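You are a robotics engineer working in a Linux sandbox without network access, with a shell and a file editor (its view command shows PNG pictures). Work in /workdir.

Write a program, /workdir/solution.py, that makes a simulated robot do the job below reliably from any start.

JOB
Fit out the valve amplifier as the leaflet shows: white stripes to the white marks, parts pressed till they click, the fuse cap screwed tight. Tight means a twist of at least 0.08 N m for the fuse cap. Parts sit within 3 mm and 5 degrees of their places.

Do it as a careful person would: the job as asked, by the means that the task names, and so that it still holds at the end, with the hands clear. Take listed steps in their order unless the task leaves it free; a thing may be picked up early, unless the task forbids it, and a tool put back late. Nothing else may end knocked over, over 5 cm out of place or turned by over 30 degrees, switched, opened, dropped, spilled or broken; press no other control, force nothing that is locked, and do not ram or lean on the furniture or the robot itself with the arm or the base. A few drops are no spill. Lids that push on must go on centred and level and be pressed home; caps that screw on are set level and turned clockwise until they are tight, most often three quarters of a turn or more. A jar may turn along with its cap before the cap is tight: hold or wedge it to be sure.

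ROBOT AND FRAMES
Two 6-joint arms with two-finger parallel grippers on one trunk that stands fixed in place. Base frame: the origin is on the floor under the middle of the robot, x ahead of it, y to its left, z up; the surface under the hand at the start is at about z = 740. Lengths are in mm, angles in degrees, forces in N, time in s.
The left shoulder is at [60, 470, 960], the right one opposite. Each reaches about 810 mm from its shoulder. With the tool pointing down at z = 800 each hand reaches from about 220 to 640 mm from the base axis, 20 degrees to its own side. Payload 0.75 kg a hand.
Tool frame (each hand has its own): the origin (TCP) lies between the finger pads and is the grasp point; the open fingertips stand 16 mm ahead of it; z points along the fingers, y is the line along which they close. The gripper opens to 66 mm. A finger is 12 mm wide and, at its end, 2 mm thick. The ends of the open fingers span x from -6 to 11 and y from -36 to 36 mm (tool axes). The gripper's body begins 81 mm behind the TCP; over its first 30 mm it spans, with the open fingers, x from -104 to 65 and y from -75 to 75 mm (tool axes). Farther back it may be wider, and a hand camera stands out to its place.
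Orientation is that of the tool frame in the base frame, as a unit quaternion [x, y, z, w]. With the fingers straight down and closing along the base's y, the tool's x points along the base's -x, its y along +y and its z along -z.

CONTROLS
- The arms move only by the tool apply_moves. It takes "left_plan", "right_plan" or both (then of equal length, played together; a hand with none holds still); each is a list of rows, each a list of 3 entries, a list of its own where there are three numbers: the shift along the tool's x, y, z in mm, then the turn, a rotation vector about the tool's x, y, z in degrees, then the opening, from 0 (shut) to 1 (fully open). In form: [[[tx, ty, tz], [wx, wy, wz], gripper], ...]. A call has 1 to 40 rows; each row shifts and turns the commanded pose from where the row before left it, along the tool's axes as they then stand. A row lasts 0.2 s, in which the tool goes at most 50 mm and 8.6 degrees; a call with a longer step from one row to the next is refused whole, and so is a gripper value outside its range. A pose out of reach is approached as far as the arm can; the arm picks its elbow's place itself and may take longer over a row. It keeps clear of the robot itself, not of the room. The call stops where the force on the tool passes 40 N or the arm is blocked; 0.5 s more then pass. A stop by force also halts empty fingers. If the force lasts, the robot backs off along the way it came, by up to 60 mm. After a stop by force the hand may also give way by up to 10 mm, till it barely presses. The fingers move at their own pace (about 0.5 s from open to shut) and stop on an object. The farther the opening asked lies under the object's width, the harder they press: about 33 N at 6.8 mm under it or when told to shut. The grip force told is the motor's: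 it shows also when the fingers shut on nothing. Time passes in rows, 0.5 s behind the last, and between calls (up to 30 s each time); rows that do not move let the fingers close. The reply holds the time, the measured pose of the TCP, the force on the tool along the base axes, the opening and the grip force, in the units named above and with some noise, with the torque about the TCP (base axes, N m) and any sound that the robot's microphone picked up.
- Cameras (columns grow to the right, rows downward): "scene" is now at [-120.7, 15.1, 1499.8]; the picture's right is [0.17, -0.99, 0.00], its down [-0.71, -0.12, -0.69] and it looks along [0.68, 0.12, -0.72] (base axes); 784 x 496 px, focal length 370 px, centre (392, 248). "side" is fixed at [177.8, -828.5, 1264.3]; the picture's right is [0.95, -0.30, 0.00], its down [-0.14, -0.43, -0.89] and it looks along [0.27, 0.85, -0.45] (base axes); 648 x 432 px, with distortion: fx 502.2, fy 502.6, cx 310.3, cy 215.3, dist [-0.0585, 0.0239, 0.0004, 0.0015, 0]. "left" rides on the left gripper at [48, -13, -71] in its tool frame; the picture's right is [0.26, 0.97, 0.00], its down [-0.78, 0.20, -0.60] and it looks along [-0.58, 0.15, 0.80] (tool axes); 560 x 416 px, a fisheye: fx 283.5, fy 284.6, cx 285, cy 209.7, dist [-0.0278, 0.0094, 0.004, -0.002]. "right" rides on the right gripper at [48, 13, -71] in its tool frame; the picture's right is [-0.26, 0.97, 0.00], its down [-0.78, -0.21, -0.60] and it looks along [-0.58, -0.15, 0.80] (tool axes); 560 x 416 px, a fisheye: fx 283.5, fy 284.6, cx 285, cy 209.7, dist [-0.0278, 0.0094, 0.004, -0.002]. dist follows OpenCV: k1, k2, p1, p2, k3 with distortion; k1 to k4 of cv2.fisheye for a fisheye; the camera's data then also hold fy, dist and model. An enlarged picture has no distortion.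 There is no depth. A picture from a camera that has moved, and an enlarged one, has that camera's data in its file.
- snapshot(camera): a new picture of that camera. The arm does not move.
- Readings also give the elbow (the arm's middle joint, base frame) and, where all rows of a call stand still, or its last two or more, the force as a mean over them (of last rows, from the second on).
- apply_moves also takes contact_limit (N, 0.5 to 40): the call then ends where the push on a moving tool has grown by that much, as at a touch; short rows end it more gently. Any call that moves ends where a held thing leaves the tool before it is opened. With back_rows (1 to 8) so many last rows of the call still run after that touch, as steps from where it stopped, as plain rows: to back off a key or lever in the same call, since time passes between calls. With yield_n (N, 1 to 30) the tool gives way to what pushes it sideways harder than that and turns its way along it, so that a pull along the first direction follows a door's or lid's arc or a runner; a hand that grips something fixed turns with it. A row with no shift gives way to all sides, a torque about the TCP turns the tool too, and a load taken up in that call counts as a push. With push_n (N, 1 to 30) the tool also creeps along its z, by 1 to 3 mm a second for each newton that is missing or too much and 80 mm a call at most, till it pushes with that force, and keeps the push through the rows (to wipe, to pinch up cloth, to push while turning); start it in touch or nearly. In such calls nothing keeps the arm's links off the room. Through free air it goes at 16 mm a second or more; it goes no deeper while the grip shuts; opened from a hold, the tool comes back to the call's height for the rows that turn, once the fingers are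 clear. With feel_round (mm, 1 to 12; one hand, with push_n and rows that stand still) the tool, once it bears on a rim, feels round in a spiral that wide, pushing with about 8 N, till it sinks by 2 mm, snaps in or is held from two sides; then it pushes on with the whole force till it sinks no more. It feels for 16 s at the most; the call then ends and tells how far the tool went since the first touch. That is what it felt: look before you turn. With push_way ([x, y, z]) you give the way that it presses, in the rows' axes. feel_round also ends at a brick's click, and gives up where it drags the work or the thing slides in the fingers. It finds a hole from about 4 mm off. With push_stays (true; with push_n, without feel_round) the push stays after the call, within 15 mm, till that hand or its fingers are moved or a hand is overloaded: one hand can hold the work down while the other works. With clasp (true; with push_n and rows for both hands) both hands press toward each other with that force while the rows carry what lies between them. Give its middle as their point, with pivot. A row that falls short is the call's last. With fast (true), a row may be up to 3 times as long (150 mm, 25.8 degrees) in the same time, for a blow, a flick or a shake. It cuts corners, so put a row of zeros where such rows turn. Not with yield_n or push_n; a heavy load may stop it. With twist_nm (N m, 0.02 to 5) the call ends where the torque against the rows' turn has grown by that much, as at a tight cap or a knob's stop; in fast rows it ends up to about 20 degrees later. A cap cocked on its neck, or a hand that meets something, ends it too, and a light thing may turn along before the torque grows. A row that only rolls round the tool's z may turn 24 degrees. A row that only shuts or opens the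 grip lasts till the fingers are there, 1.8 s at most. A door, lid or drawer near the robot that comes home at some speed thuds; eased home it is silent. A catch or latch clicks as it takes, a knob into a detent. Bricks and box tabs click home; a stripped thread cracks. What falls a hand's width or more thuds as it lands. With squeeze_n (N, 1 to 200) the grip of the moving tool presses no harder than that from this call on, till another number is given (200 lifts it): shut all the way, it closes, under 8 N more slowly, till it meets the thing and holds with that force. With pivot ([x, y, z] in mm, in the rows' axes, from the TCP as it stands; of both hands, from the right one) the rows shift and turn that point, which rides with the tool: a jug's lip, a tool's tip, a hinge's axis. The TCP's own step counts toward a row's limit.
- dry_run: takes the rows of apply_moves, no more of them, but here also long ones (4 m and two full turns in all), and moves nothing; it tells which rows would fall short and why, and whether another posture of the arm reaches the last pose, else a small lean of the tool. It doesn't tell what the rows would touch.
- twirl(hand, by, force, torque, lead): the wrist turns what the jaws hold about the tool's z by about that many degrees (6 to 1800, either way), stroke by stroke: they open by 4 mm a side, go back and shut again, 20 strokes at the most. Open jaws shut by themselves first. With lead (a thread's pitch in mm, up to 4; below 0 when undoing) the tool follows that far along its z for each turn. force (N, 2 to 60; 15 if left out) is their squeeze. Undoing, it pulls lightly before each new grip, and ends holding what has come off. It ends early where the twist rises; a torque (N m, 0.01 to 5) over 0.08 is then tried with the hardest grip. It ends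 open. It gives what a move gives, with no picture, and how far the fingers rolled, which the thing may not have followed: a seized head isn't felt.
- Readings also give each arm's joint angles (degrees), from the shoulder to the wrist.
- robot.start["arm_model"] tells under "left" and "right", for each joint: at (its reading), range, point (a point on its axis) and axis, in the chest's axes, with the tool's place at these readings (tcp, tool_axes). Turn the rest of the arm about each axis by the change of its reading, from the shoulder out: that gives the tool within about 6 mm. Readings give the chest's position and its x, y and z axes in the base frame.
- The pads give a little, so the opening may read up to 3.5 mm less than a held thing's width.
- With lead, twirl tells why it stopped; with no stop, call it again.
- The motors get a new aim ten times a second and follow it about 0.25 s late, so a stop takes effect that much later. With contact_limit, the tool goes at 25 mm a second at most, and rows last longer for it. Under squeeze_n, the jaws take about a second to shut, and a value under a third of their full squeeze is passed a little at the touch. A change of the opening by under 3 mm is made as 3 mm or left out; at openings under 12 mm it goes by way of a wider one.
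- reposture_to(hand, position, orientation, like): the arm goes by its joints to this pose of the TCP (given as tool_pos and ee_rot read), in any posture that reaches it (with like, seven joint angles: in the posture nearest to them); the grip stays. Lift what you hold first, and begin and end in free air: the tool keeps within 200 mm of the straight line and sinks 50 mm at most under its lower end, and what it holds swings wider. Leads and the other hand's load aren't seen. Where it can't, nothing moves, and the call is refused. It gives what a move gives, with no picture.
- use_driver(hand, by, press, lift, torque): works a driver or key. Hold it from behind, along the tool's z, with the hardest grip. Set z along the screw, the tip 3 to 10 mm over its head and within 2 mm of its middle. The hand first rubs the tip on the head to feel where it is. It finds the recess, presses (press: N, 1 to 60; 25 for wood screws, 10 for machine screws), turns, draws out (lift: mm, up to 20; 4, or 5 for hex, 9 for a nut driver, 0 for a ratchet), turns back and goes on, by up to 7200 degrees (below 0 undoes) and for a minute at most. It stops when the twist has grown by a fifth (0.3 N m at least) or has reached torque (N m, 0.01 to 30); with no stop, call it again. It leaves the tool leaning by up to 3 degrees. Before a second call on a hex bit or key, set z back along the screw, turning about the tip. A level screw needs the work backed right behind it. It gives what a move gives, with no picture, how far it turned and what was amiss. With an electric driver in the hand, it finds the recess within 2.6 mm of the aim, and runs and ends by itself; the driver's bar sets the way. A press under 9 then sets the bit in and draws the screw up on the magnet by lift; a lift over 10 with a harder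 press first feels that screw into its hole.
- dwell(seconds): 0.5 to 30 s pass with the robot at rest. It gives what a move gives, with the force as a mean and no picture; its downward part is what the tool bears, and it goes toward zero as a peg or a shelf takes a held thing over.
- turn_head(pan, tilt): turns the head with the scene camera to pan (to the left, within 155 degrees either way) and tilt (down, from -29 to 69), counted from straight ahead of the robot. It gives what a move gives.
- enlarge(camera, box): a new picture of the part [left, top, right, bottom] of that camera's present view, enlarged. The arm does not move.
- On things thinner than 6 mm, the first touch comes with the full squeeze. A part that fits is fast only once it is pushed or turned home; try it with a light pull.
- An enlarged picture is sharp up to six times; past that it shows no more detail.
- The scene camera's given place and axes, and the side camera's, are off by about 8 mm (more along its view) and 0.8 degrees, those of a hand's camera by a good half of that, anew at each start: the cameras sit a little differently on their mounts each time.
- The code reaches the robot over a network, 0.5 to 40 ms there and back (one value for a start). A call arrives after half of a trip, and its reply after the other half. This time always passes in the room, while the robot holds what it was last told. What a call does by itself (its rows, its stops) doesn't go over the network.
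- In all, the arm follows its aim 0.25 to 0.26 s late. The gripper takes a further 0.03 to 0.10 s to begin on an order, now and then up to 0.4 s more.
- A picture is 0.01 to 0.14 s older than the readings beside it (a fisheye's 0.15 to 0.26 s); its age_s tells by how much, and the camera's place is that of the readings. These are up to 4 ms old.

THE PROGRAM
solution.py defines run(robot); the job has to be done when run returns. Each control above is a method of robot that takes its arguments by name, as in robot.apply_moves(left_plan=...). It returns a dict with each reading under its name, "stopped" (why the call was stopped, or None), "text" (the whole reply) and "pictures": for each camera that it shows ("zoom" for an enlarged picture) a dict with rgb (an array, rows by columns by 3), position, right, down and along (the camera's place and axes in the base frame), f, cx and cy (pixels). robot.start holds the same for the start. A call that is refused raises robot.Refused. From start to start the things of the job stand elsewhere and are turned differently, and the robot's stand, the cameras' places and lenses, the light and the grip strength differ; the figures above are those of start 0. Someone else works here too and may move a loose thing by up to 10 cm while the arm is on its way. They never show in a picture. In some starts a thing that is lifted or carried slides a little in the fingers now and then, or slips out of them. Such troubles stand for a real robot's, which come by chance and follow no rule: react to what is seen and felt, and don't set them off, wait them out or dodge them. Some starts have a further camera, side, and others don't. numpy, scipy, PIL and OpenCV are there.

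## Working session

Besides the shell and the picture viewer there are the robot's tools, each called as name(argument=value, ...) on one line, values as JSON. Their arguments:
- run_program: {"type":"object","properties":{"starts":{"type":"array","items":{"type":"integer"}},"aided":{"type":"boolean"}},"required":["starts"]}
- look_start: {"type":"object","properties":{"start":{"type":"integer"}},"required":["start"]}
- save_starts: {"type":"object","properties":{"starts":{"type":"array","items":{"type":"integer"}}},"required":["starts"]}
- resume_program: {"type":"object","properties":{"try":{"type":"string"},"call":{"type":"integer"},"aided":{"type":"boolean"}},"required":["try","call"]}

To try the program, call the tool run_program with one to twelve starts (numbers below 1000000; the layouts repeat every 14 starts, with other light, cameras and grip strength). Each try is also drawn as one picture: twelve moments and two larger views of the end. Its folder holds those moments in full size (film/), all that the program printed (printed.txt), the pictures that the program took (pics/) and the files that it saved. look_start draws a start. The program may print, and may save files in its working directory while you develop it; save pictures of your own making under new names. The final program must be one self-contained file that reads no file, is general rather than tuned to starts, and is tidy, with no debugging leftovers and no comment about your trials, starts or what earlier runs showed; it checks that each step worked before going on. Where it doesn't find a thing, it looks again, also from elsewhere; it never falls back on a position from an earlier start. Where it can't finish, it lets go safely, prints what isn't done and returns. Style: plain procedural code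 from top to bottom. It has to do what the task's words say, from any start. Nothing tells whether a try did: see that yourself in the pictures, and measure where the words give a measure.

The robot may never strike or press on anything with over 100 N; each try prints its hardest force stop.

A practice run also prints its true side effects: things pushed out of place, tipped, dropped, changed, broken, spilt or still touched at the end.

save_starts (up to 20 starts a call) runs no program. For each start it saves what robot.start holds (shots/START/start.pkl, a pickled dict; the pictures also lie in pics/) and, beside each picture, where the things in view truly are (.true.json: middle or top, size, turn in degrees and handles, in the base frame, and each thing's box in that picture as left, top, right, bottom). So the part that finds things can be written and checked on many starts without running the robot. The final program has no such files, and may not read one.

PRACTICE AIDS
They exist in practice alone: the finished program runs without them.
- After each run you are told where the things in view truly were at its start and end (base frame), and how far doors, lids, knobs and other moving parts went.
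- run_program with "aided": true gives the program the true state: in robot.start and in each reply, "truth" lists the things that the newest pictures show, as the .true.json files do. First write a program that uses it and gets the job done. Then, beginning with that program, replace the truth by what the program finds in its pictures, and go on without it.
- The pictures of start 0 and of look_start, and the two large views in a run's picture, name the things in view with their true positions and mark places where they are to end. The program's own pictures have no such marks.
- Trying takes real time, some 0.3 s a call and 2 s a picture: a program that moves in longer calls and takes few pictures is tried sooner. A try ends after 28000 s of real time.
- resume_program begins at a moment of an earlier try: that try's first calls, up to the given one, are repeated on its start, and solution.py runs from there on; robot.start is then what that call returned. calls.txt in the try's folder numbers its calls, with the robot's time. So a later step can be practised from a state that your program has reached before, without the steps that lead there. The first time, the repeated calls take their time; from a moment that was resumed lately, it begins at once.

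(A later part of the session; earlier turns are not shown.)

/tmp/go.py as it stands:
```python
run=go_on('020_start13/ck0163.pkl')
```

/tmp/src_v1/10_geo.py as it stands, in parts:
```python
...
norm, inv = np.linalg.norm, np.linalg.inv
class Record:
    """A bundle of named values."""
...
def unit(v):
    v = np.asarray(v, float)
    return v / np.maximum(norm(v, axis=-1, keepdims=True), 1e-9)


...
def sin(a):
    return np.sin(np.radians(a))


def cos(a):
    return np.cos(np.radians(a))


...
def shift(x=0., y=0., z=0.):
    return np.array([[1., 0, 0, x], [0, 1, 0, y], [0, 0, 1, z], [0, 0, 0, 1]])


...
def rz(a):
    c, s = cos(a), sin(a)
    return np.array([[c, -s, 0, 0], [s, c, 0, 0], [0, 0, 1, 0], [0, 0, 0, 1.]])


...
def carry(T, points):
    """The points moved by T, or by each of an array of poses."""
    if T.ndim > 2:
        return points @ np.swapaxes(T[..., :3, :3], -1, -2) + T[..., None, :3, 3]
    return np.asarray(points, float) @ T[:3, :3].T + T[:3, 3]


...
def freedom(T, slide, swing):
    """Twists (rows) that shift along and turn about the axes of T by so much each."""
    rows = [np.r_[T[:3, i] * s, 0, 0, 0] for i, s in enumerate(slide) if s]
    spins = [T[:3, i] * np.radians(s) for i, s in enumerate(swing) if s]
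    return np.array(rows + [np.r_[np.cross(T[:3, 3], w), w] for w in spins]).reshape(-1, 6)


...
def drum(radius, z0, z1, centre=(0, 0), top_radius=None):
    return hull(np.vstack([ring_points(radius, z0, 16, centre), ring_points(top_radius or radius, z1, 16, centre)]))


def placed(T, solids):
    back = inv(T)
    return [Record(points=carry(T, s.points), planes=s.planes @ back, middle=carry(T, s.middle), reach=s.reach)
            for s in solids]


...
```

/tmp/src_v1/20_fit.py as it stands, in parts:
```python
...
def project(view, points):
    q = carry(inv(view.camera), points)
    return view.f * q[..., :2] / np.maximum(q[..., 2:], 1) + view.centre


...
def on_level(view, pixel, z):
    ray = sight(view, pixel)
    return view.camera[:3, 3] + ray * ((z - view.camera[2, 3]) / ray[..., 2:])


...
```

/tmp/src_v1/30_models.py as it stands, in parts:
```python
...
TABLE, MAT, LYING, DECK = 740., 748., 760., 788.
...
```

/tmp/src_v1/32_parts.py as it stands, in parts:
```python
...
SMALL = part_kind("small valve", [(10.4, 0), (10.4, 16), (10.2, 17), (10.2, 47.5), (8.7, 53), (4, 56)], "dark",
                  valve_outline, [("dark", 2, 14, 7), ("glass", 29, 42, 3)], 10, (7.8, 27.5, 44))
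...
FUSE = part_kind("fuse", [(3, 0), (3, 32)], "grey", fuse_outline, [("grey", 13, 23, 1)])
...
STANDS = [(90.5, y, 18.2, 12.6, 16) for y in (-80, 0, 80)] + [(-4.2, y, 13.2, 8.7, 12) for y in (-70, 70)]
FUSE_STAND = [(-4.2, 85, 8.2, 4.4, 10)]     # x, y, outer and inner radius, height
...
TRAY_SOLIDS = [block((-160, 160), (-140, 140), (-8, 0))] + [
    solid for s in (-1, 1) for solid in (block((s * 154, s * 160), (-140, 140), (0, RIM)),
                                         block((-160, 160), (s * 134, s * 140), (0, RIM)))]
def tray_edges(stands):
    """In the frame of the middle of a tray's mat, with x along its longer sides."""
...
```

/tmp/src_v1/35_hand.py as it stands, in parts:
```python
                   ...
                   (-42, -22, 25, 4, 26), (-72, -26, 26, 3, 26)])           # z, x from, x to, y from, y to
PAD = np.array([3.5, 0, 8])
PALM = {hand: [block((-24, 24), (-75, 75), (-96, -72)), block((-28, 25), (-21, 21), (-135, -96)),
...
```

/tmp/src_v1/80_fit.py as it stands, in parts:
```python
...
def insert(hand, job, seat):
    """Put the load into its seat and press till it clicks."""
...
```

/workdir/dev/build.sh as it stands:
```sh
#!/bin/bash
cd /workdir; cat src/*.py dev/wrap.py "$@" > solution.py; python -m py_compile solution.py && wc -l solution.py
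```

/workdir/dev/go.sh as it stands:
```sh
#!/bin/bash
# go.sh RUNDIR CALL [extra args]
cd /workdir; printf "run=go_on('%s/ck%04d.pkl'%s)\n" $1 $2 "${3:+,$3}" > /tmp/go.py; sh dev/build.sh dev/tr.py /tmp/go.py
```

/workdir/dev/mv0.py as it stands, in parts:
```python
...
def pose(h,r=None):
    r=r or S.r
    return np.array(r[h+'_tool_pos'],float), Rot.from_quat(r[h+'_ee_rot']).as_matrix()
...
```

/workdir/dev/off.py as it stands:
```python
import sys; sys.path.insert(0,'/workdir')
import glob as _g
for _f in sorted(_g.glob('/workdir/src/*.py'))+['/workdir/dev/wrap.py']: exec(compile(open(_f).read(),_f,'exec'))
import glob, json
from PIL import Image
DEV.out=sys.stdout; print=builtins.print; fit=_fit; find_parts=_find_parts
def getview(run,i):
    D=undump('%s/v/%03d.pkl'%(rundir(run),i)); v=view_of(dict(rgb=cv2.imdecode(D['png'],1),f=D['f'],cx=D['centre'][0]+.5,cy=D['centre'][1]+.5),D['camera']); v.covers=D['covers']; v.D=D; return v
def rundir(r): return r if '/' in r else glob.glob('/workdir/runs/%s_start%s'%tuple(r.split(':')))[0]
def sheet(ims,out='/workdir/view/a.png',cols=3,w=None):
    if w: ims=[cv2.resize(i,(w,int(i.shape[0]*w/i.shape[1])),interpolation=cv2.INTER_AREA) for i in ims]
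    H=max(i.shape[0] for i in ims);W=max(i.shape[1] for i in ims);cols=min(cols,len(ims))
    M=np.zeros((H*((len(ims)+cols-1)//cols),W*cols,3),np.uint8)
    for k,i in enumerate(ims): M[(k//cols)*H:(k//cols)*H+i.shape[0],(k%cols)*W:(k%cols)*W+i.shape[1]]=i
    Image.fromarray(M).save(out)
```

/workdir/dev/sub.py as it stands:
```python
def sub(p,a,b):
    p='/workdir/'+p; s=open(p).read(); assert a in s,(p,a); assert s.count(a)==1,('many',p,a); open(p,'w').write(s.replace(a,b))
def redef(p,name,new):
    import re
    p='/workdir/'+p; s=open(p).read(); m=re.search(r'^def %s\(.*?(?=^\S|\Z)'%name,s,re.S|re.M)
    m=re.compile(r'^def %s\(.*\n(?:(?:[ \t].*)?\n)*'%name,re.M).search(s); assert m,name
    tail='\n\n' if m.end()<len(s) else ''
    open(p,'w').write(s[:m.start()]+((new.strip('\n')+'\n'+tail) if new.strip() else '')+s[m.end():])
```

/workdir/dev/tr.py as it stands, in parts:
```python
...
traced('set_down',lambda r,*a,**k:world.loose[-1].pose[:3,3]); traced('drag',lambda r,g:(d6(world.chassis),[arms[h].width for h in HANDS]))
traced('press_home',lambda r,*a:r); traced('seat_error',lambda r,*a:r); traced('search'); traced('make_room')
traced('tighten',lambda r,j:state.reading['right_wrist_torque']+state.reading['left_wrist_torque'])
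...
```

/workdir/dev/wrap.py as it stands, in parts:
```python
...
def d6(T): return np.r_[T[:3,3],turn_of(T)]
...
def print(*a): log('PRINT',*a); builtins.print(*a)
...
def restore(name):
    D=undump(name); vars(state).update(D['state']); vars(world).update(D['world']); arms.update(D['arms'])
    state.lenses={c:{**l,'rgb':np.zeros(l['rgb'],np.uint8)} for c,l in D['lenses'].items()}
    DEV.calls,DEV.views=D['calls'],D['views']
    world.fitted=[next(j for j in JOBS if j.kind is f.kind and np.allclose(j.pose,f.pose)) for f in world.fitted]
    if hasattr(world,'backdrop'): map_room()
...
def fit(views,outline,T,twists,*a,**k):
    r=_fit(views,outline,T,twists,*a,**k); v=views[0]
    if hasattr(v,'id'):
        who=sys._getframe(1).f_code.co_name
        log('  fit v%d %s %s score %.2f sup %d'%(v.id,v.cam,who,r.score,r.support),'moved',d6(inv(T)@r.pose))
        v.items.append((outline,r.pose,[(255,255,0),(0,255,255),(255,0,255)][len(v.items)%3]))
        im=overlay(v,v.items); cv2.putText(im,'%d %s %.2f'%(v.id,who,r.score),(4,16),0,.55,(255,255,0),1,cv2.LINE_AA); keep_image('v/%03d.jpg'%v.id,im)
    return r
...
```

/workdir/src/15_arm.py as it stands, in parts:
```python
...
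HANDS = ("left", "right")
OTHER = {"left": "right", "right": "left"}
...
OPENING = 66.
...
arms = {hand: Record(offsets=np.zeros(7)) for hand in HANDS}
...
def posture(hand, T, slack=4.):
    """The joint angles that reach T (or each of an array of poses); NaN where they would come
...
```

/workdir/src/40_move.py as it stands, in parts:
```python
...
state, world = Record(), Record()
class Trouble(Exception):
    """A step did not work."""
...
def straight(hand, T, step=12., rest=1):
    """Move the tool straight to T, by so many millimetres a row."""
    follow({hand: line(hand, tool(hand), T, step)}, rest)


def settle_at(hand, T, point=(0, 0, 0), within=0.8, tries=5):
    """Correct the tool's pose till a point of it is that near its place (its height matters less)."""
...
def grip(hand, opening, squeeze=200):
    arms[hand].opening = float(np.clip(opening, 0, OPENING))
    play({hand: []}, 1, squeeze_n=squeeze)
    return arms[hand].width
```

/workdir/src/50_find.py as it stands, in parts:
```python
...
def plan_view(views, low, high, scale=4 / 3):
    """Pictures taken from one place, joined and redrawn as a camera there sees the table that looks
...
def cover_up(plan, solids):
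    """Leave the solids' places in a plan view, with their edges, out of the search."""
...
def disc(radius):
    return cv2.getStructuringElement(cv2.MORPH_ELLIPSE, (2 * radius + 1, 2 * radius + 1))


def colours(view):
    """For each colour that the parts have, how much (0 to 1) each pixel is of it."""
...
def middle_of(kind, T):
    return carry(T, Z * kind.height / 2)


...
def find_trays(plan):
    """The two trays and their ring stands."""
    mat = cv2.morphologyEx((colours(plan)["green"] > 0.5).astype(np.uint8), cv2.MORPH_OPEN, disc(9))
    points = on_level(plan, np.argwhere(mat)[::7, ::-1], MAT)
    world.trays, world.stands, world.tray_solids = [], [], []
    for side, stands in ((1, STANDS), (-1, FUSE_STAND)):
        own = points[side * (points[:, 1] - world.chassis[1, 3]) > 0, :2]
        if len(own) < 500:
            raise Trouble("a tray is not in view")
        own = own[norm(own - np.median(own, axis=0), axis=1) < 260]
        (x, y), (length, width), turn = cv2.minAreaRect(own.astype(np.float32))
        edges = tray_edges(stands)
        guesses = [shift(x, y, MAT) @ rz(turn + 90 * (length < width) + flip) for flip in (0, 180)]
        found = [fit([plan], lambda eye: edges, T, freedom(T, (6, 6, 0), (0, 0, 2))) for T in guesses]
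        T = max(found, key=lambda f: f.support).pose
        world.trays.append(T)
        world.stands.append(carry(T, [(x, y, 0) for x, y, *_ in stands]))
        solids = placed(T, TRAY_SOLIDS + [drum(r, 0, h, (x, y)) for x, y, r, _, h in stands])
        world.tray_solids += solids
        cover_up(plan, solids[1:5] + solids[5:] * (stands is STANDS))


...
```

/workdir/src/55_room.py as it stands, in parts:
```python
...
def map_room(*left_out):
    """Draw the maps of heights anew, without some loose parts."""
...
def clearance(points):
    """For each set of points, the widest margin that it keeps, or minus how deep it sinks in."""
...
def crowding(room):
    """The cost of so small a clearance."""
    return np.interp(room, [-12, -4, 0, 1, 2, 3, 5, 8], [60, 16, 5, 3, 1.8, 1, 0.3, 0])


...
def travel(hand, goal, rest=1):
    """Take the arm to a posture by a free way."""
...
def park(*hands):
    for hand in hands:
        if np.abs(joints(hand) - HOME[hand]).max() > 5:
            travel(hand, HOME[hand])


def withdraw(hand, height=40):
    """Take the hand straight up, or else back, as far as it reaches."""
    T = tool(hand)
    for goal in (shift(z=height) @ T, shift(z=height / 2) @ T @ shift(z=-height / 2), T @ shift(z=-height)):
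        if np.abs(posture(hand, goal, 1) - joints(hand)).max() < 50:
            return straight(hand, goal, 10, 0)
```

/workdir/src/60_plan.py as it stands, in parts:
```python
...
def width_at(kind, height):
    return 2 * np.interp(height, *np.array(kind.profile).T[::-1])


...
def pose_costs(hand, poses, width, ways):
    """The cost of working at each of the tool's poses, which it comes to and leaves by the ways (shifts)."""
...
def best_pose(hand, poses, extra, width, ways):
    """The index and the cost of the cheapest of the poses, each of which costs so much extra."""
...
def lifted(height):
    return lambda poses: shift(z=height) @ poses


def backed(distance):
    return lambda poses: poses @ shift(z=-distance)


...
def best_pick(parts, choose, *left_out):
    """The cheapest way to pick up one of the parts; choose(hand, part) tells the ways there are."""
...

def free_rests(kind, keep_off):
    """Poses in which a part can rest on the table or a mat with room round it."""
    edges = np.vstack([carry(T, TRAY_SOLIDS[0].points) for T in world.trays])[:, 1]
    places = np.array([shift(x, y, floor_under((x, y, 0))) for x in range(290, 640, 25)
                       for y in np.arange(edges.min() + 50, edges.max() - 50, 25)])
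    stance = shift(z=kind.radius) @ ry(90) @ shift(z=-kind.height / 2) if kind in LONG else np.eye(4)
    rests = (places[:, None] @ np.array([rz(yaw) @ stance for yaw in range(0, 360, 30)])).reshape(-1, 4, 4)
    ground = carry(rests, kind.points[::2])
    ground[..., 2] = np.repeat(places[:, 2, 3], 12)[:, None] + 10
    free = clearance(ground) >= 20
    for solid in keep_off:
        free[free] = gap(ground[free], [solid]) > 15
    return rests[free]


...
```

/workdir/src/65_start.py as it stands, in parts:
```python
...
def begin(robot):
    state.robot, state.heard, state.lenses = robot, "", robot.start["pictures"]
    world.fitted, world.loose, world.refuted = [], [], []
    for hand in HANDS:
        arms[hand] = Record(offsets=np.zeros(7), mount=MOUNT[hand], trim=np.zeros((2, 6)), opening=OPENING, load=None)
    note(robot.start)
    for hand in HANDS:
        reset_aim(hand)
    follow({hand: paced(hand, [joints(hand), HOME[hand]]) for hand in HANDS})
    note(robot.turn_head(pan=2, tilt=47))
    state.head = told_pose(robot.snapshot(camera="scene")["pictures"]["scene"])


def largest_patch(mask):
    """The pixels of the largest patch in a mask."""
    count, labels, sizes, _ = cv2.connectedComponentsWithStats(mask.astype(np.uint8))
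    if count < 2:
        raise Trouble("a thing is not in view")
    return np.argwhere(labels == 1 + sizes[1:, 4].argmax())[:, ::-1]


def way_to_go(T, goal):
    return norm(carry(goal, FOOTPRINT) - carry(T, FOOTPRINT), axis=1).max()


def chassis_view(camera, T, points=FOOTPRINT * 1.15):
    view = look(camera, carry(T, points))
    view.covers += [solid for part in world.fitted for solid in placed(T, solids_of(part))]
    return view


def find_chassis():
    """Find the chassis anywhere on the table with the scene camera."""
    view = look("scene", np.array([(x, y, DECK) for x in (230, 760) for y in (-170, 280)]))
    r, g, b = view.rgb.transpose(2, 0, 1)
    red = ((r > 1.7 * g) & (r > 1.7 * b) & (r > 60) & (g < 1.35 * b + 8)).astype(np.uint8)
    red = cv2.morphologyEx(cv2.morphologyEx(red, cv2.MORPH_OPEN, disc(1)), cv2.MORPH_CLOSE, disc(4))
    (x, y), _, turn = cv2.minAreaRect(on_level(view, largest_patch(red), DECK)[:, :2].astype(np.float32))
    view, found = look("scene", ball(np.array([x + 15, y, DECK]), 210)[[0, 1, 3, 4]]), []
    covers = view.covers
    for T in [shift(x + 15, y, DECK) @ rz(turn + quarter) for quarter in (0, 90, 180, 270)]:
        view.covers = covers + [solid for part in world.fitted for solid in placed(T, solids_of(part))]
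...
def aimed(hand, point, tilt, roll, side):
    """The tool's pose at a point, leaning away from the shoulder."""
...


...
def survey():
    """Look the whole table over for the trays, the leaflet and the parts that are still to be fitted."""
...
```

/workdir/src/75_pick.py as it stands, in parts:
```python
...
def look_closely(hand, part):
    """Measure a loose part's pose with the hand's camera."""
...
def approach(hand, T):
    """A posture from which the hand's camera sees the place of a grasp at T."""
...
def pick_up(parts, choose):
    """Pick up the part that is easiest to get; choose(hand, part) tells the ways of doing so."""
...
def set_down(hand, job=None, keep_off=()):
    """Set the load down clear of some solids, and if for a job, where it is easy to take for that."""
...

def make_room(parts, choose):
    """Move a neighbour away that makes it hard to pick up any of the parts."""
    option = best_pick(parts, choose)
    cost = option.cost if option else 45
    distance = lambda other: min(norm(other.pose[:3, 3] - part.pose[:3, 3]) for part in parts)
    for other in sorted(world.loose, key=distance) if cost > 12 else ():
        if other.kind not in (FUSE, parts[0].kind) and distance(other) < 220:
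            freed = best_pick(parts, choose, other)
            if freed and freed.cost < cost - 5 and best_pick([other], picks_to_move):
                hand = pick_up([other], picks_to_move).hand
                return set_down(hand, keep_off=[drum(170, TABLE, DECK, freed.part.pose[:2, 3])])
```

```bash
cd /workdir; export OMP_NUM_THREADS=1 OPENBLAS_NUM_THREADS=1; cat > /tmp/e.py <<'EOF'
import sys; sys.path.insert(0,'/workdir/dev')
from sub import *
sub('src/50_find.py','''        (x, y), (length, width), turn = cv2.minAreaRect(own.astype(np.float32))
        edges = tray_edges(stands)
        guesses = [shift(x, y, MAT) @ rz(turn + 90 * (length < width) + flip) for flip in (0, 180)]
''','''        (x, y), _, turn = cv2.minAreaRect(own.astype(np.float32))
        edges = tray_edges(stands)
        guesses = [shift(x, y, MAT) @ rz(turn + quarter) for quarter in (0, 90, 180, 270)] + former
''')
sub('src/50_find.py','''    world.trays, world.stands, world.tray_solids = [], [], []
    for side, stands in ((1, STANDS), (-1, FUSE_STAND)):
''','''    trays = []
    for side, stands, former in ((1, STANDS, world.trays[:1]), (-1, FUSE_STAND, world.trays[1:])):
''')
sub('src/50_find.py','''        T = max(found, key=lambda f: f.support).pose
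        world.trays.append(T)
''','''        trays.append(max(found, key=lambda f: f.support).pose)
    world.trays, world.stands, world.tray_solids = trays, [], []
    for T, stands in zip(trays, (STANDS, FUSE_STAND)):
''')
sub('src/65_start.py','world.fitted, world.loose, world.refuted = [], [], []','world.fitted, world.loose, world.refuted, world.trays = [], [], [], []')
EOF
python /tmp/e.py; cat > /tmp/a.py <<'EOF'
exec(open('/workdir/dev/off.py').read())
restore('/workdir/runs/022_start13/ck0366.pkl'); state.reading={'time':0}
ims=[]
for first in (71,78):
    tiles=[getview('022:13',i) for i in range(first,first+6)]
    plan=plan_view(tiles,(220,-520),(860,620))
    mat = cv2.morphologyEx((colours(plan)["green"] > 0.5).astype(np.uint8), cv2.MORPH_OPEN, disc(9))
    ims.append(np.rot90(np.hstack([plan.raw.astype(np.uint8),np.dstack([mat*255]*3)]))[:,:800])
    world.trays=[]; find_trays(plan); print([d6(T) for T in world.trays])
sheet(ims,cols=2,w=500)
EOF
python /tmp/a.py
```

```text
[array([558.2, 385.2, 748. ,   0. ,   0. ,   0.1]), array([ 567.7, -282.9,  748. ,    0. ,    0. ,   -2.3])]
[array([558.3, 435.1, 748. ,   0. ,   0. ,   0. ]), array([ 567.7, -282.9,  748. ,    0. ,    0. ,   -2.3])]
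```

View /workdir/view/a.png

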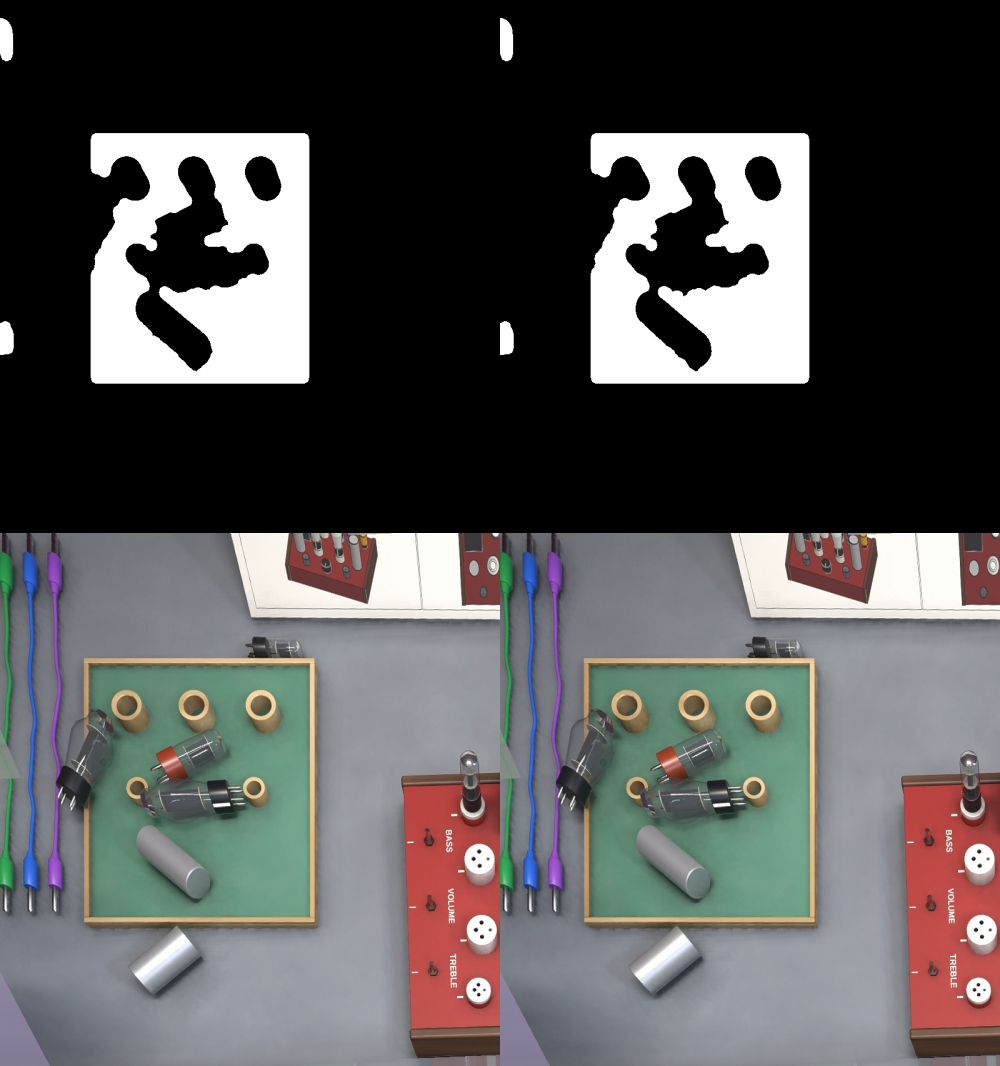

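```bash
cd /workdir; export OMP_NUM_THREADS=1 OPENBLAS_NUM_THREADS=1; cat > /tmp/e.py <<'EOF'
import sys; sys.path.insert(0,'/workdir/dev')
from sub import *
redef('src/50_find.py','find_trays','''
def largest_patch(mask):
    """The pixels of the largest patch in a mask."""
    count, labels, sizes, _ = cv2.connectedComponentsWithStats(mask.astype(np.uint8))
    if count < 2:
        raise Trouble("a thing is not in view")
    return np.argwhere(labels == 1 + sizes[1:, 4].argmax())[:, ::-1]


def find_trays(plan):
    """The two trays and their ring stands."""
    mat = cv2.morphologyEx((colours(plan)["green"] > 0.5).astype(np.uint8), cv2.MORPH_OPEN, disc(9))
    mat = cv2.morphologyEx(mat, cv2.MORPH_CLOSE, disc(16))
    left = np.arange(len(mat))[:, None] < project(plan, world.chassis[:3, 3])[1]
    trays = []
    for half, stands, former in ((left, STANDS, world.trays[:1]), (~left, FUSE_STAND, world.trays[1:])):
        (x, y), _, turn = cv2.minAreaRect(on_level(plan, largest_patch(mat * half)[::7], MAT)[:, :2].astype(np.float32))
        edges = tray_edges(stands)
        guesses = [shift(x, y, MAT) @ rz(turn + quarter) for quarter in (0, 90, 180, 270)] + former
        found = [fit([plan], lambda eye: edges, T, freedom(T, (6, 6, 0), (0, 0, 2))) for T in guesses]
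        trays.append(max(found, key=lambda f: f.support).pose)
    world.trays, world.stands, world.tray_solids = trays, [], []
    for T, stands in zip(trays, (STANDS, FUSE_STAND)):
        world.stands.append(carry(T, [(x, y, 0) for x, y, *_ in stands]))
        solids = placed(T, TRAY_SOLIDS + [drum(r, 0, h, (x, y)) for x, y, r, _, h in stands])
        world.tray_solids += solids
        cover_up(plan, solids[1:5] + solids[5:] * (stands is STANDS))
''')
redef('src/65_start.py','largest_patch','')
redef('src/75_pick.py','make_room','''
def roll_aside(part, way):
    """Push a lying part sideways with shut fingertips."""
    hand = min(HANDS, key=lambda hand: best_push(hand, part, way)[1])
    park(OTHER[hand])
    arms[hand].opening = OPENING
    travel(hand, approach(hand, best_push(hand, part, way)[0]), 2)
    look_closely(hand, part)
    start, cost = best_push(hand, part, way)
    if cost < 30:
        grip(hand, 0, 8)
        travel(hand, posture(hand, shift(z=25) @ start, 0))
        straight(hand, start, 5)
        settle_at(hand, start, TIP, 1, 3)
        straight(hand, shift(*way) @ start, 1.5)
        withdraw(hand)
        survey()


def make_room(parts, choose):
    """If it is hard to pick up any of the parts, move a neighbour away, or roll one of them clear."""
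    option = best_pick(parts, choose)
    cost = option.cost if option else 45
    distance = lambda other: min(norm(other.pose[:3, 3] - part.pose[:3, 3]) for part in parts)
    for other in sorted(world.loose, key=distance) if cost > 12 else ():
        if other.kind not in (FUSE, parts[0].kind) and distance(other) < 220:
            freed = best_pick(parts, choose, other)
            if freed and freed.cost < cost - 5 and best_pick([other], picks_to_move):
                hand = pick_up([other], picks_to_move).hand
                return set_down(hand, keep_off=[drum(170, TABLE, DECK, freed.part.pose[:2, 3])])
    for part, distance in itertools.product(parts, (20, -20)) if cost > 20 else ():
        way = distance * unit(np.cross(Z, part.pose[:3, 2]))
        rolled = Record(**{**vars(part), "pose": shift(*way) @ part.pose})
        freed = part.stance == "lying" and best_pick([rolled], choose, part)
        if freed and freed.cost < cost - 6 and min(best_push(hand, part, way)[1] for hand in HANDS) < 20:
            return roll_aside(part, way)
''')
sub('src/60_plan.py','''def free_rests(''','''def best_push(hand, part, way):
    """The pose from which shut fingertips best push a lying part sideways by a shift, and its cost."""
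    middle, radius = middle_of(part.kind, part.pose), width_at(part.kind, part.kind.height / 2) / 2
    rows = np.array(list(itertools.product((0, 15, 30), range(0, 60, 10), range(0, 360, 30), (-20, 0, 20))))
    poses = np.array([aimed(hand, middle - (radius * cos(rise) + 3) * unit(way) + radius * sin(rise) * Z, *lean)
                      for rise, *lean in rows]) @ shift(*-TIP)
    map_room(part)
    later = pose_costs(hand, shift(*way) @ poses, 0, [lifted(30)])
    later += 3 * crowding(clearance(carry(shift(*way + 3 * Z) @ part.pose, part.kind.points)[None]))
    map_room()
    i, cost = best_pose(hand, poses, later / 2 + rows[:, 0] / 30, 0, [lifted(25), backed(25)])
    return poses[i], cost


def free_rests(''')
sub('src/35_hand.py','PAD = np.array([3.5, 0, 8])','PAD, TIP = np.array([3.5, 0, 8]), np.array([4, 0, 16.5])')
EOF
python /tmp/e.py; python /tmp/a.py; cat > /tmp/a.py <<'EOF'
exec(open('/workdir/dev/off.py').read())
restore('/workdir/runs/022_start13/ck0347.pkl'); state.reading={'time':0}
part=[p for p in world.loose if p.kind is SMALL][0]
for d in (20,-20):
    way=d*unit(np.cross(Z,part.pose[:3,2])); rolled = Record(**{**vars(part), "pose": shift(*way) @ part.pose}); t=time.time()
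    f=best_pick([rolled],picks_across,part); print(way,f and f.cost)
    for h in HANDS:
        T,c=best_push(h,part,way); print(h,c,carry(T,TIP),T[:3,2].round(2).tolist(),T[:3,1].round(2).tolist(),posture(h,T),time.time()-t)
EOF
python /tmp/a.py
```

```text
[array([558.2, 385.2, 748. ,   0. ,   0. ,   0.1]), array([ 567.7, -282.9,  748. ,    0. ,    0. ,   -2.3])]
[array([558.2, 385.2, 748. ,   0. ,   0. ,   0.1]), array([ 567.7, -282.9,  748. ,    0. ,    0. ,   -2.3])]
[20. -0.  0.] 14.755701887202072
left 5.645023798409622 [716.7 289.1 755.1] [0.67, 0.17, -0.72] [-0.74, 0.2, -0.64] [ 22.7  60.6  57.9 -48.6  33.7 139.5] 0.35763049125671387
right inf [715.3 289.1 750. ] [0.26, -0.22, -0.94] [-0.71, 0.61, -0.34] [nan nan nan nan nan nan] 0.46209001541137695
[-20.   0.  -0.] 32.545152738106324
left inf [741.7 289.1 750. ] [-0.09, -0.33, -0.94] [0.24, 0.91, -0.34] [nan nan nan nan nan nan] 0.5767440795898438
right inf [741.7 289.1 750. ] [0.25, -0.23, -0.94] [-0.7, 0.63, -0.34] [nan nan nan nan nan nan] 0.6941628456115723
```

```bash
cd /workdir; export OMP_NUM_THREADS=1 OPENBLAS_NUM_THREADS=1; sed -i 's/itertools.product(parts, (20, -20))/itertools.product(parts, (12, -12, 24, -24))/; s/straight(hand, shift(\*way) @ start, 1.5)/straight(hand, shift(*way + 3 * unit(way)) @ start, 1.5)/' src/75_pick.py; sed -i 's/(20,-20)/(12,16)/' /tmp/a.py; python /tmp/a.py; sed -i "s/traced('make_room')/traced('make_room'); traced('roll_aside',lambda r,p,w:w)/" dev/tr.py; sh dev/go.sh 022_start13 347
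```

```text
[12. -0.  0.] 14.307431704855226
left 5.708534192499892 [716.7 289.1 755.1] [0.67, 0.17, -0.72] [-0.74, 0.2, -0.64] [ 22.7  60.6  57.9 -48.6  33.7 139.5] 0.48800182342529297
right inf [715.3 289.1 750. ] [0.26, -0.22, -0.94] [-0.71, 0.61, -0.34] [nan nan nan nan nan nan] 0.6123204231262207
[16. -0.  0.] 13.09368613294778
left 5.595555474532355 [716.7 289.1 755.1] [0.67, 0.17, -0.72] [-0.74, 0.2, -0.64] [ 22.7  60.6  57.9 -48.6  33.7 139.5] 0.48906683921813965
right inf [715.3 289.1 750. ] [0.26, -0.22, -0.94] [-0.71, 0.61, -0.34] [nan nan nan nan nan nan] 0.624178409576416
2450 solution.py
```

resume_program(try="022_start13", call=347, aided=true)

```text
start 13: the program ran to its end; ended at 842 s after 132 calls; force stops 0; side effects: amp input is still touched; picture: runs/023_start13/film.png
truly, at the start (base frame, mm): amplifier chassis middle [541.0, 63.0, 789.0], turned 169.0 degrees; fuse middle [567.0, -198.0, 764.0], turned -92.0 degrees; transformer cover middle [559.0, -380.0, 776.0], turned -87.0 degrees; large valve middle [535.0, 383.0, 767.0], turned -5.0 degrees; large valve middle [579.0, 512.0, 768.0], turned 64.0 degrees; brown-based valve middle [588.0, 392.0, 762.0], turned -145.0 degrees; small valve middle [686.0, 171.0, 750.0], turned -89.0 degrees; small valve middle [731.0, 294.0, 750.0], turned -178.0 degrees; valve screen middle [460.0, 408.0, 766.0], turned -40.0 degrees; valve screen middle [349.0, 424.0, 758.0], turned -51.0 degrees; capacitor middle [611.0, -176.0, 763.0], turned -46.0 degrees; capacitor middle [598.0, -251.0, 763.0], turned -107.0 degrees; grey knob middle [367.0, -223.0, 749.0], turned -87.0 degrees; black knob middle [459.0, -329.0, 757.0], turned 129.0 degrees; grey knob middle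 [348.0, -330.0, 749.0], turned 166.0 degrees; fuse cap middle [544.0, -266.0, 760.0], turned 131.0 degrees
truly, at the end (base frame, mm): amplifier chassis middle [394.0, 29.0, 789.0], turned -178.0 degrees; transformer cover middle [500.0, -20.0, 816.0], turned 1.0 degrees; large valve middle [534.0, 383.0, 767.0], turned -5.0 degrees; large valve middle [579.0, 512.0, 768.0], turned 64.0 degrees; brown-based valve middle [588.0, 392.0, 763.0], turned -145.0 degrees; small valve middle [301.0, 21.0, 798.0], turned -74.0 degrees; small valve middle [288.0, 46.0, 876.0], turned -21.0 degrees; valve screen middle [460.0, 408.0, 766.0], turned -40.0 degrees; valve screen middle [349.0, 424.0, 758.0], turned -51.0 degrees; capacitor middle [610.0, -173.0, 763.0], turned 111.0 degrees; capacitor middle [221.0, -194.0, 755.0], turned -11.0 degrees; grey knob middle [367.0, -223.0, 749.0], turned -87.0 degrees; black knob middle [459.0, -328.0, 757.0], turned 129.0 degrees; grey knob middle [348.0, -330.0, 749.0], turned 166.0 degrees; fuse cap middle [278.0, -37.0, 813.0], turned -43.0 degrees; purple plug middle [452.0, 564.0, 747.0], turned -90.0 degrees
Trouble: the small valve does not go into its seat.
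Trouble: there is no place for the small valve.
Trouble: there is no place for the small valve.
Trouble: there is no place for the small valve.
Trouble: there is no place for the small valve.
Trouble: there is no place for the small valve.
CRASH ry: body(Proxy(robot))
         ~~~~^^^^^^^^^^^^^^
  File "solution.py", line 2446, in run
    else: persist(fit_part,job)
          ~~~~~~~^^^^^^^^^^^^^^
  File "solution.py", line 2290, in persist
    raise Trouble("a step failed again and again")
<run_path>.Trouble: a step failed again and again
```

```bash
cd /workdir; head -3 runs/022_start13/calls.txt; sed -n '160,168p;216,222p;345,349p' runs/022_start13/calls.txt; wc -l runs/022_start13/calls.txt; sed -n '216,222p;345,349p' runs/023_start13/calls.txt; cut -c1-200 runs/023_start13/out.txt | head -50
```

```text
1 0.8 s reposture_to
2 1.5 s reposture_to
3 5.3 s apply_moves
160 263.9 s apply_moves
161 264.8 s apply_moves
162 265.8 s apply_moves
163 267.7 s apply_moves
164 274.0 s apply_moves
165 274.0 s enlarge
166 275.9 s apply_moves
167 276.9 s apply_moves
168 277.8 s apply_moves
216 404.7 s apply_moves
217 406.7 s apply_moves
218 406.7 s enlarge
219 415.0 s apply_moves
220 415.8 s reposture_to
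221 416.7 s apply_moves
222 417.6 s apply_moves
345 638.1 s apply_moves
346 638.2 s enlarge
347 638.3 s snapshot
348 640.1 s apply_moves
349 641.2 s apply_moves
401 runs/022_start13/calls.txt
216 404.7 s apply_moves
217 406.7 s apply_moves
218 406.7 s enlarge
219 418.2 s apply_moves
220 418.3 s reposture_to
221 419.2 s apply_moves
222 419.9 s apply_moves
345 636.0 s apply_moves
346 636.0 s enlarge
347 636.1 s snapshot
348 641.0 s apply_moves
349 641.8 s reposture_to
 636.1 #347 ======== JOB 6 small valve
 636.1 #347 CHECKPOINT job 6
 636.1 #348   TEXT apply_moves None right hand out of reach, approached as far as the arm can: row 9 (row 9: joint 5 at its end (1 is at the shoulder); short by 22.0 mm and 5.0 degrees)
 646.3 #351   fit v70 left <genexpr> score 0.46 sup 38 moved [ 3.   3.3 -1.1 -0.4 -2.1 -0. ]
 646.3 #351   fit v70 left <genexpr> score 0.37 sup 30 moved [ 6.8 -8.5  6.2 -3.4 -8.1 -0.2]
 668.6 #365 survey 9s 9 of 9 black k/s77(457,-328) brown-b/l42(569,419) large v/l63(537,529) large v/l58(547,345) screen/l84(436,380) screen/l75(375,397) small v/l53(744,317) grey kn/s74(346,-330) gre
 668.6 #365 roll_aside [] [12. -0.  0.] cpu 13.5
 668.6 #365 make_room []  cpu 15.6
 685.1 #367   fit v77 left <genexpr> score 0.53 sup 42 moved [ 0.1 -1.7  0.8 -1.8 -1.7 -0.1]
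 685.1 #367   fit v77 left <genexpr> score 0.49 sup 38 moved [-5.7  2.4 11.9  2.  -1.2  0.1]
 693.4 #373 close_on ['left', np.float64(20.4)] (True, 19.6) cpu 0.0
 695.1 #374 pick_up [] ('small valve', 'left', 'z17 t100 turn-57', 'cost 14.1', False, array([743.3, 316.3, 751.1]), 'q', array([ 14. ,  64.8,  40.5,  -1.4,  41.2, 104.2])) cpu 1.2
 695.1 #375   fit v78 left measure_load score 0.53 sup 32 moved [ 4.4  2.8 -1.1  2.4 -1.7 -0.1]
 695.1 #375 stripe_turn [] [-67.8   1. ] cpu 0.0
 699.9 #377   fit v79 scene show score 0.69 sup 45 moved [-2.  -1.7  0.8  0.3 -0.1  0. ]
 699.9 #377 stripe_turn [] [41.  5.] cpu 0.0
 699.9 #377 plan_handover ['left'] ('z45 t-0 turn60', 'cost 1.0', array([ 336. ,  -41.1, 1080. ])) cpu 0.1
 708.4 #380   fit v80 right hand_over score 0.41 sup 20 moved [-3.4 -1.   0.3 -0.7 -0.9  0. ]
 712.3 #382 close_on ['right', np.float64(20.4)] (True, 18.8) cpu 0.0
 730.8 #388   fit v81 scene show score 0.77 sup 52 moved [ 0.6  2.7  1.7  0.9 -0.5 -0. ]
 730.8 #388 stripe_turn [] [4.5 2.6] cpu 0.0
 733.2 #390   fit v82 scene show score 0.68 sup 46 moved [0.3 1.3 1.  0.6 0.  0. ]
 733.2 #390 stripe_turn [] [89.3  4.4] cpu 0.0
 736.4 #392   fit v83 scene show score 0.73 sup 51 moved [ 1.8  2.2  1.4  0.2 -0.7 -0. ]
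 736.4 #392 stripe_turn [] [-51.8   5.6] cpu 0.0
 736.4 #392 CHECKPOINT taken
 746.9 #395   fit v84 right measure_load score 0.51 sup 29 moved [-0.2 -0.   2.5  0.2 -0.2  0. ]
 746.9 #395   fit v84 right chassis_seen score 0.87 sup 212 moved [ 0.2 -1.2  0.  -0.2 -0.2  0.1]
 746.9 #395 line_up ['right'] ('z42 t0 turn112', 'q', array([  66.3,   47.7,   49. ,   -0. ,   83.8, -137.7])) cpu 0.5
 754.7 #401 bear_down ['right', 2] (array([-1. , -2.9, 11.8, -0.9,  0.3, -0.1]), 'F', array([ 2. ,  4.3, 14.7]), 'w', 18.5) cpu 0.0
 760.4 #406 bear_down ['right', 2] (array([-1.8, -3.5, 12.1, -0.9,  0.3, -0.3]), 'F', array([ 3.2,  8.2, 15.6]), 'w', 18.5) cpu 0.0
 767.0 #412 bear_down ['right', 2] (array([-2.3, -1.8, 11.9, -0.6,  0.5, -0.3]), 'F', array([ 1.4,  2.4, 14.7]), 'w', 18.6) cpu 0.0
 769.8 #414 bear_down ['right', 2] (array([-1.1, -1.9, 11.9, -0.5,  0.3, -0.1]), 'F', array([-3.1, -6.7, 12. ]), 'w', 18.6) cpu 0.0
 776.4 #420 bear_down ['right', 2] (array([-0.2, -1.1, 11.9, -0.3, -0. ,  0. ]), 'F', array([-2.5, -3.1, 11.3]), 'w', 18.5) cpu 0.0
 783.2 #426 bear_down ['right', 2] (array([-0.2, -1.5, 12. , -0.3,  0.1, -0.5]), 'F', array([ 3.4,  5.3, 14.4]), 'w', 18.6) cpu 0.0
 789.8 #432 bear_down ['right', 2] (array([-1.2, -2.2, 11.9, -0.6,  0.3, -0.1]), 'F', array([ 1.3,  3. , 15.3]), 'w', 18.6) cpu 0.0
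 796.4 #438 bear_down ['right', 2] (array([-2.1, -2.5, 11.9, -0.7,  0.2,  0.1]), 'F', array([ 1.7,  4.3, 15.2]), 'w', 18.6) cpu 0.0
 803.2 #444 bear_down ['right', 2] (array([-0.6, -1.2, 12.1, -0.2,  0.1,  0. ]), 'F', array([-0.5, -3.4, 16. ]), 'w', 18.5) cpu 0.0
 806.1 #446 bear_down ['right', 2] (array([-1.2, -1.9, 11.8, -0.5,  0.3,  0.1]), 'F', array([ 3. ,  4.9, 17.2]), 'w', 18.6) cpu 0.0
 811.7 #451 bear_down ['right', 2] (array([-1. , -0.3, 11.8, -0.4,  0.4, -0. ]), 'F', array([-4.7, -9.8, 13.3]), 'w', 18.6) cpu 0.0
 818.2 #457 bear_down ['right', 2] (array([-1.2, -1.4, 11.7, -0.6,  0.1, -0. ]), 'F', array([-1.4, -3.5, 13.4]), 'w', 18.6) cpu 0.0
 823.0 #461 bear_down ['right', 2] (array([-1.5, -1.3, 11.7, -0.4,  0. ,  0.1]), 'F', array([ 2. ,  4.4, 14.8]), 'w', 18.6) cpu 0.0
 830.0 #467 bear_down ['right', 2] (array([-0.1, -1.6, 11.5, -0.4,  0.2,  0.1]), 'F', array([-2.4, -4.5, 13. ]), 'w', 18.7) cpu 0.0
 836.5 #473 bear_down ['right', 2] (array([-5.7, -2.5, 10.7, -1. ,  0.6, -0.2]), 'F', array([ 4.3,  9. , 15. ]), 'w', 18.8) cpu 0.0
 836.5 #473 TROUBLE the small valve does not go into its seat in ['persist', 'fit_part', 'fit_part', 'seat_part', 'seat_part', 'pass_rim']
 836.5 #473 PRINT Trouble: the small valve does not go into its seat.
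 839.0 #475 TROUBLE there is no place for the small valve in ['run', 'persist', 'clear_hands', 'set_down', 'best_rest']
 839.0 #475 PRINT Trouble: there is no place for the small valve.
 840.0 #476 TROUBLE there is no place for the small valve in ['run', 'persist', 'clear_hands', 'set_down', 'best_rest']
 840.0 #476 PRINT Trouble: there is no place for the small valve.
```

```bash
cd /workdir; python dev/sv.py raw 023:13:78-84 022:13:62,65,67,61,64 w=320 c=4
```

```text
(no output)
```

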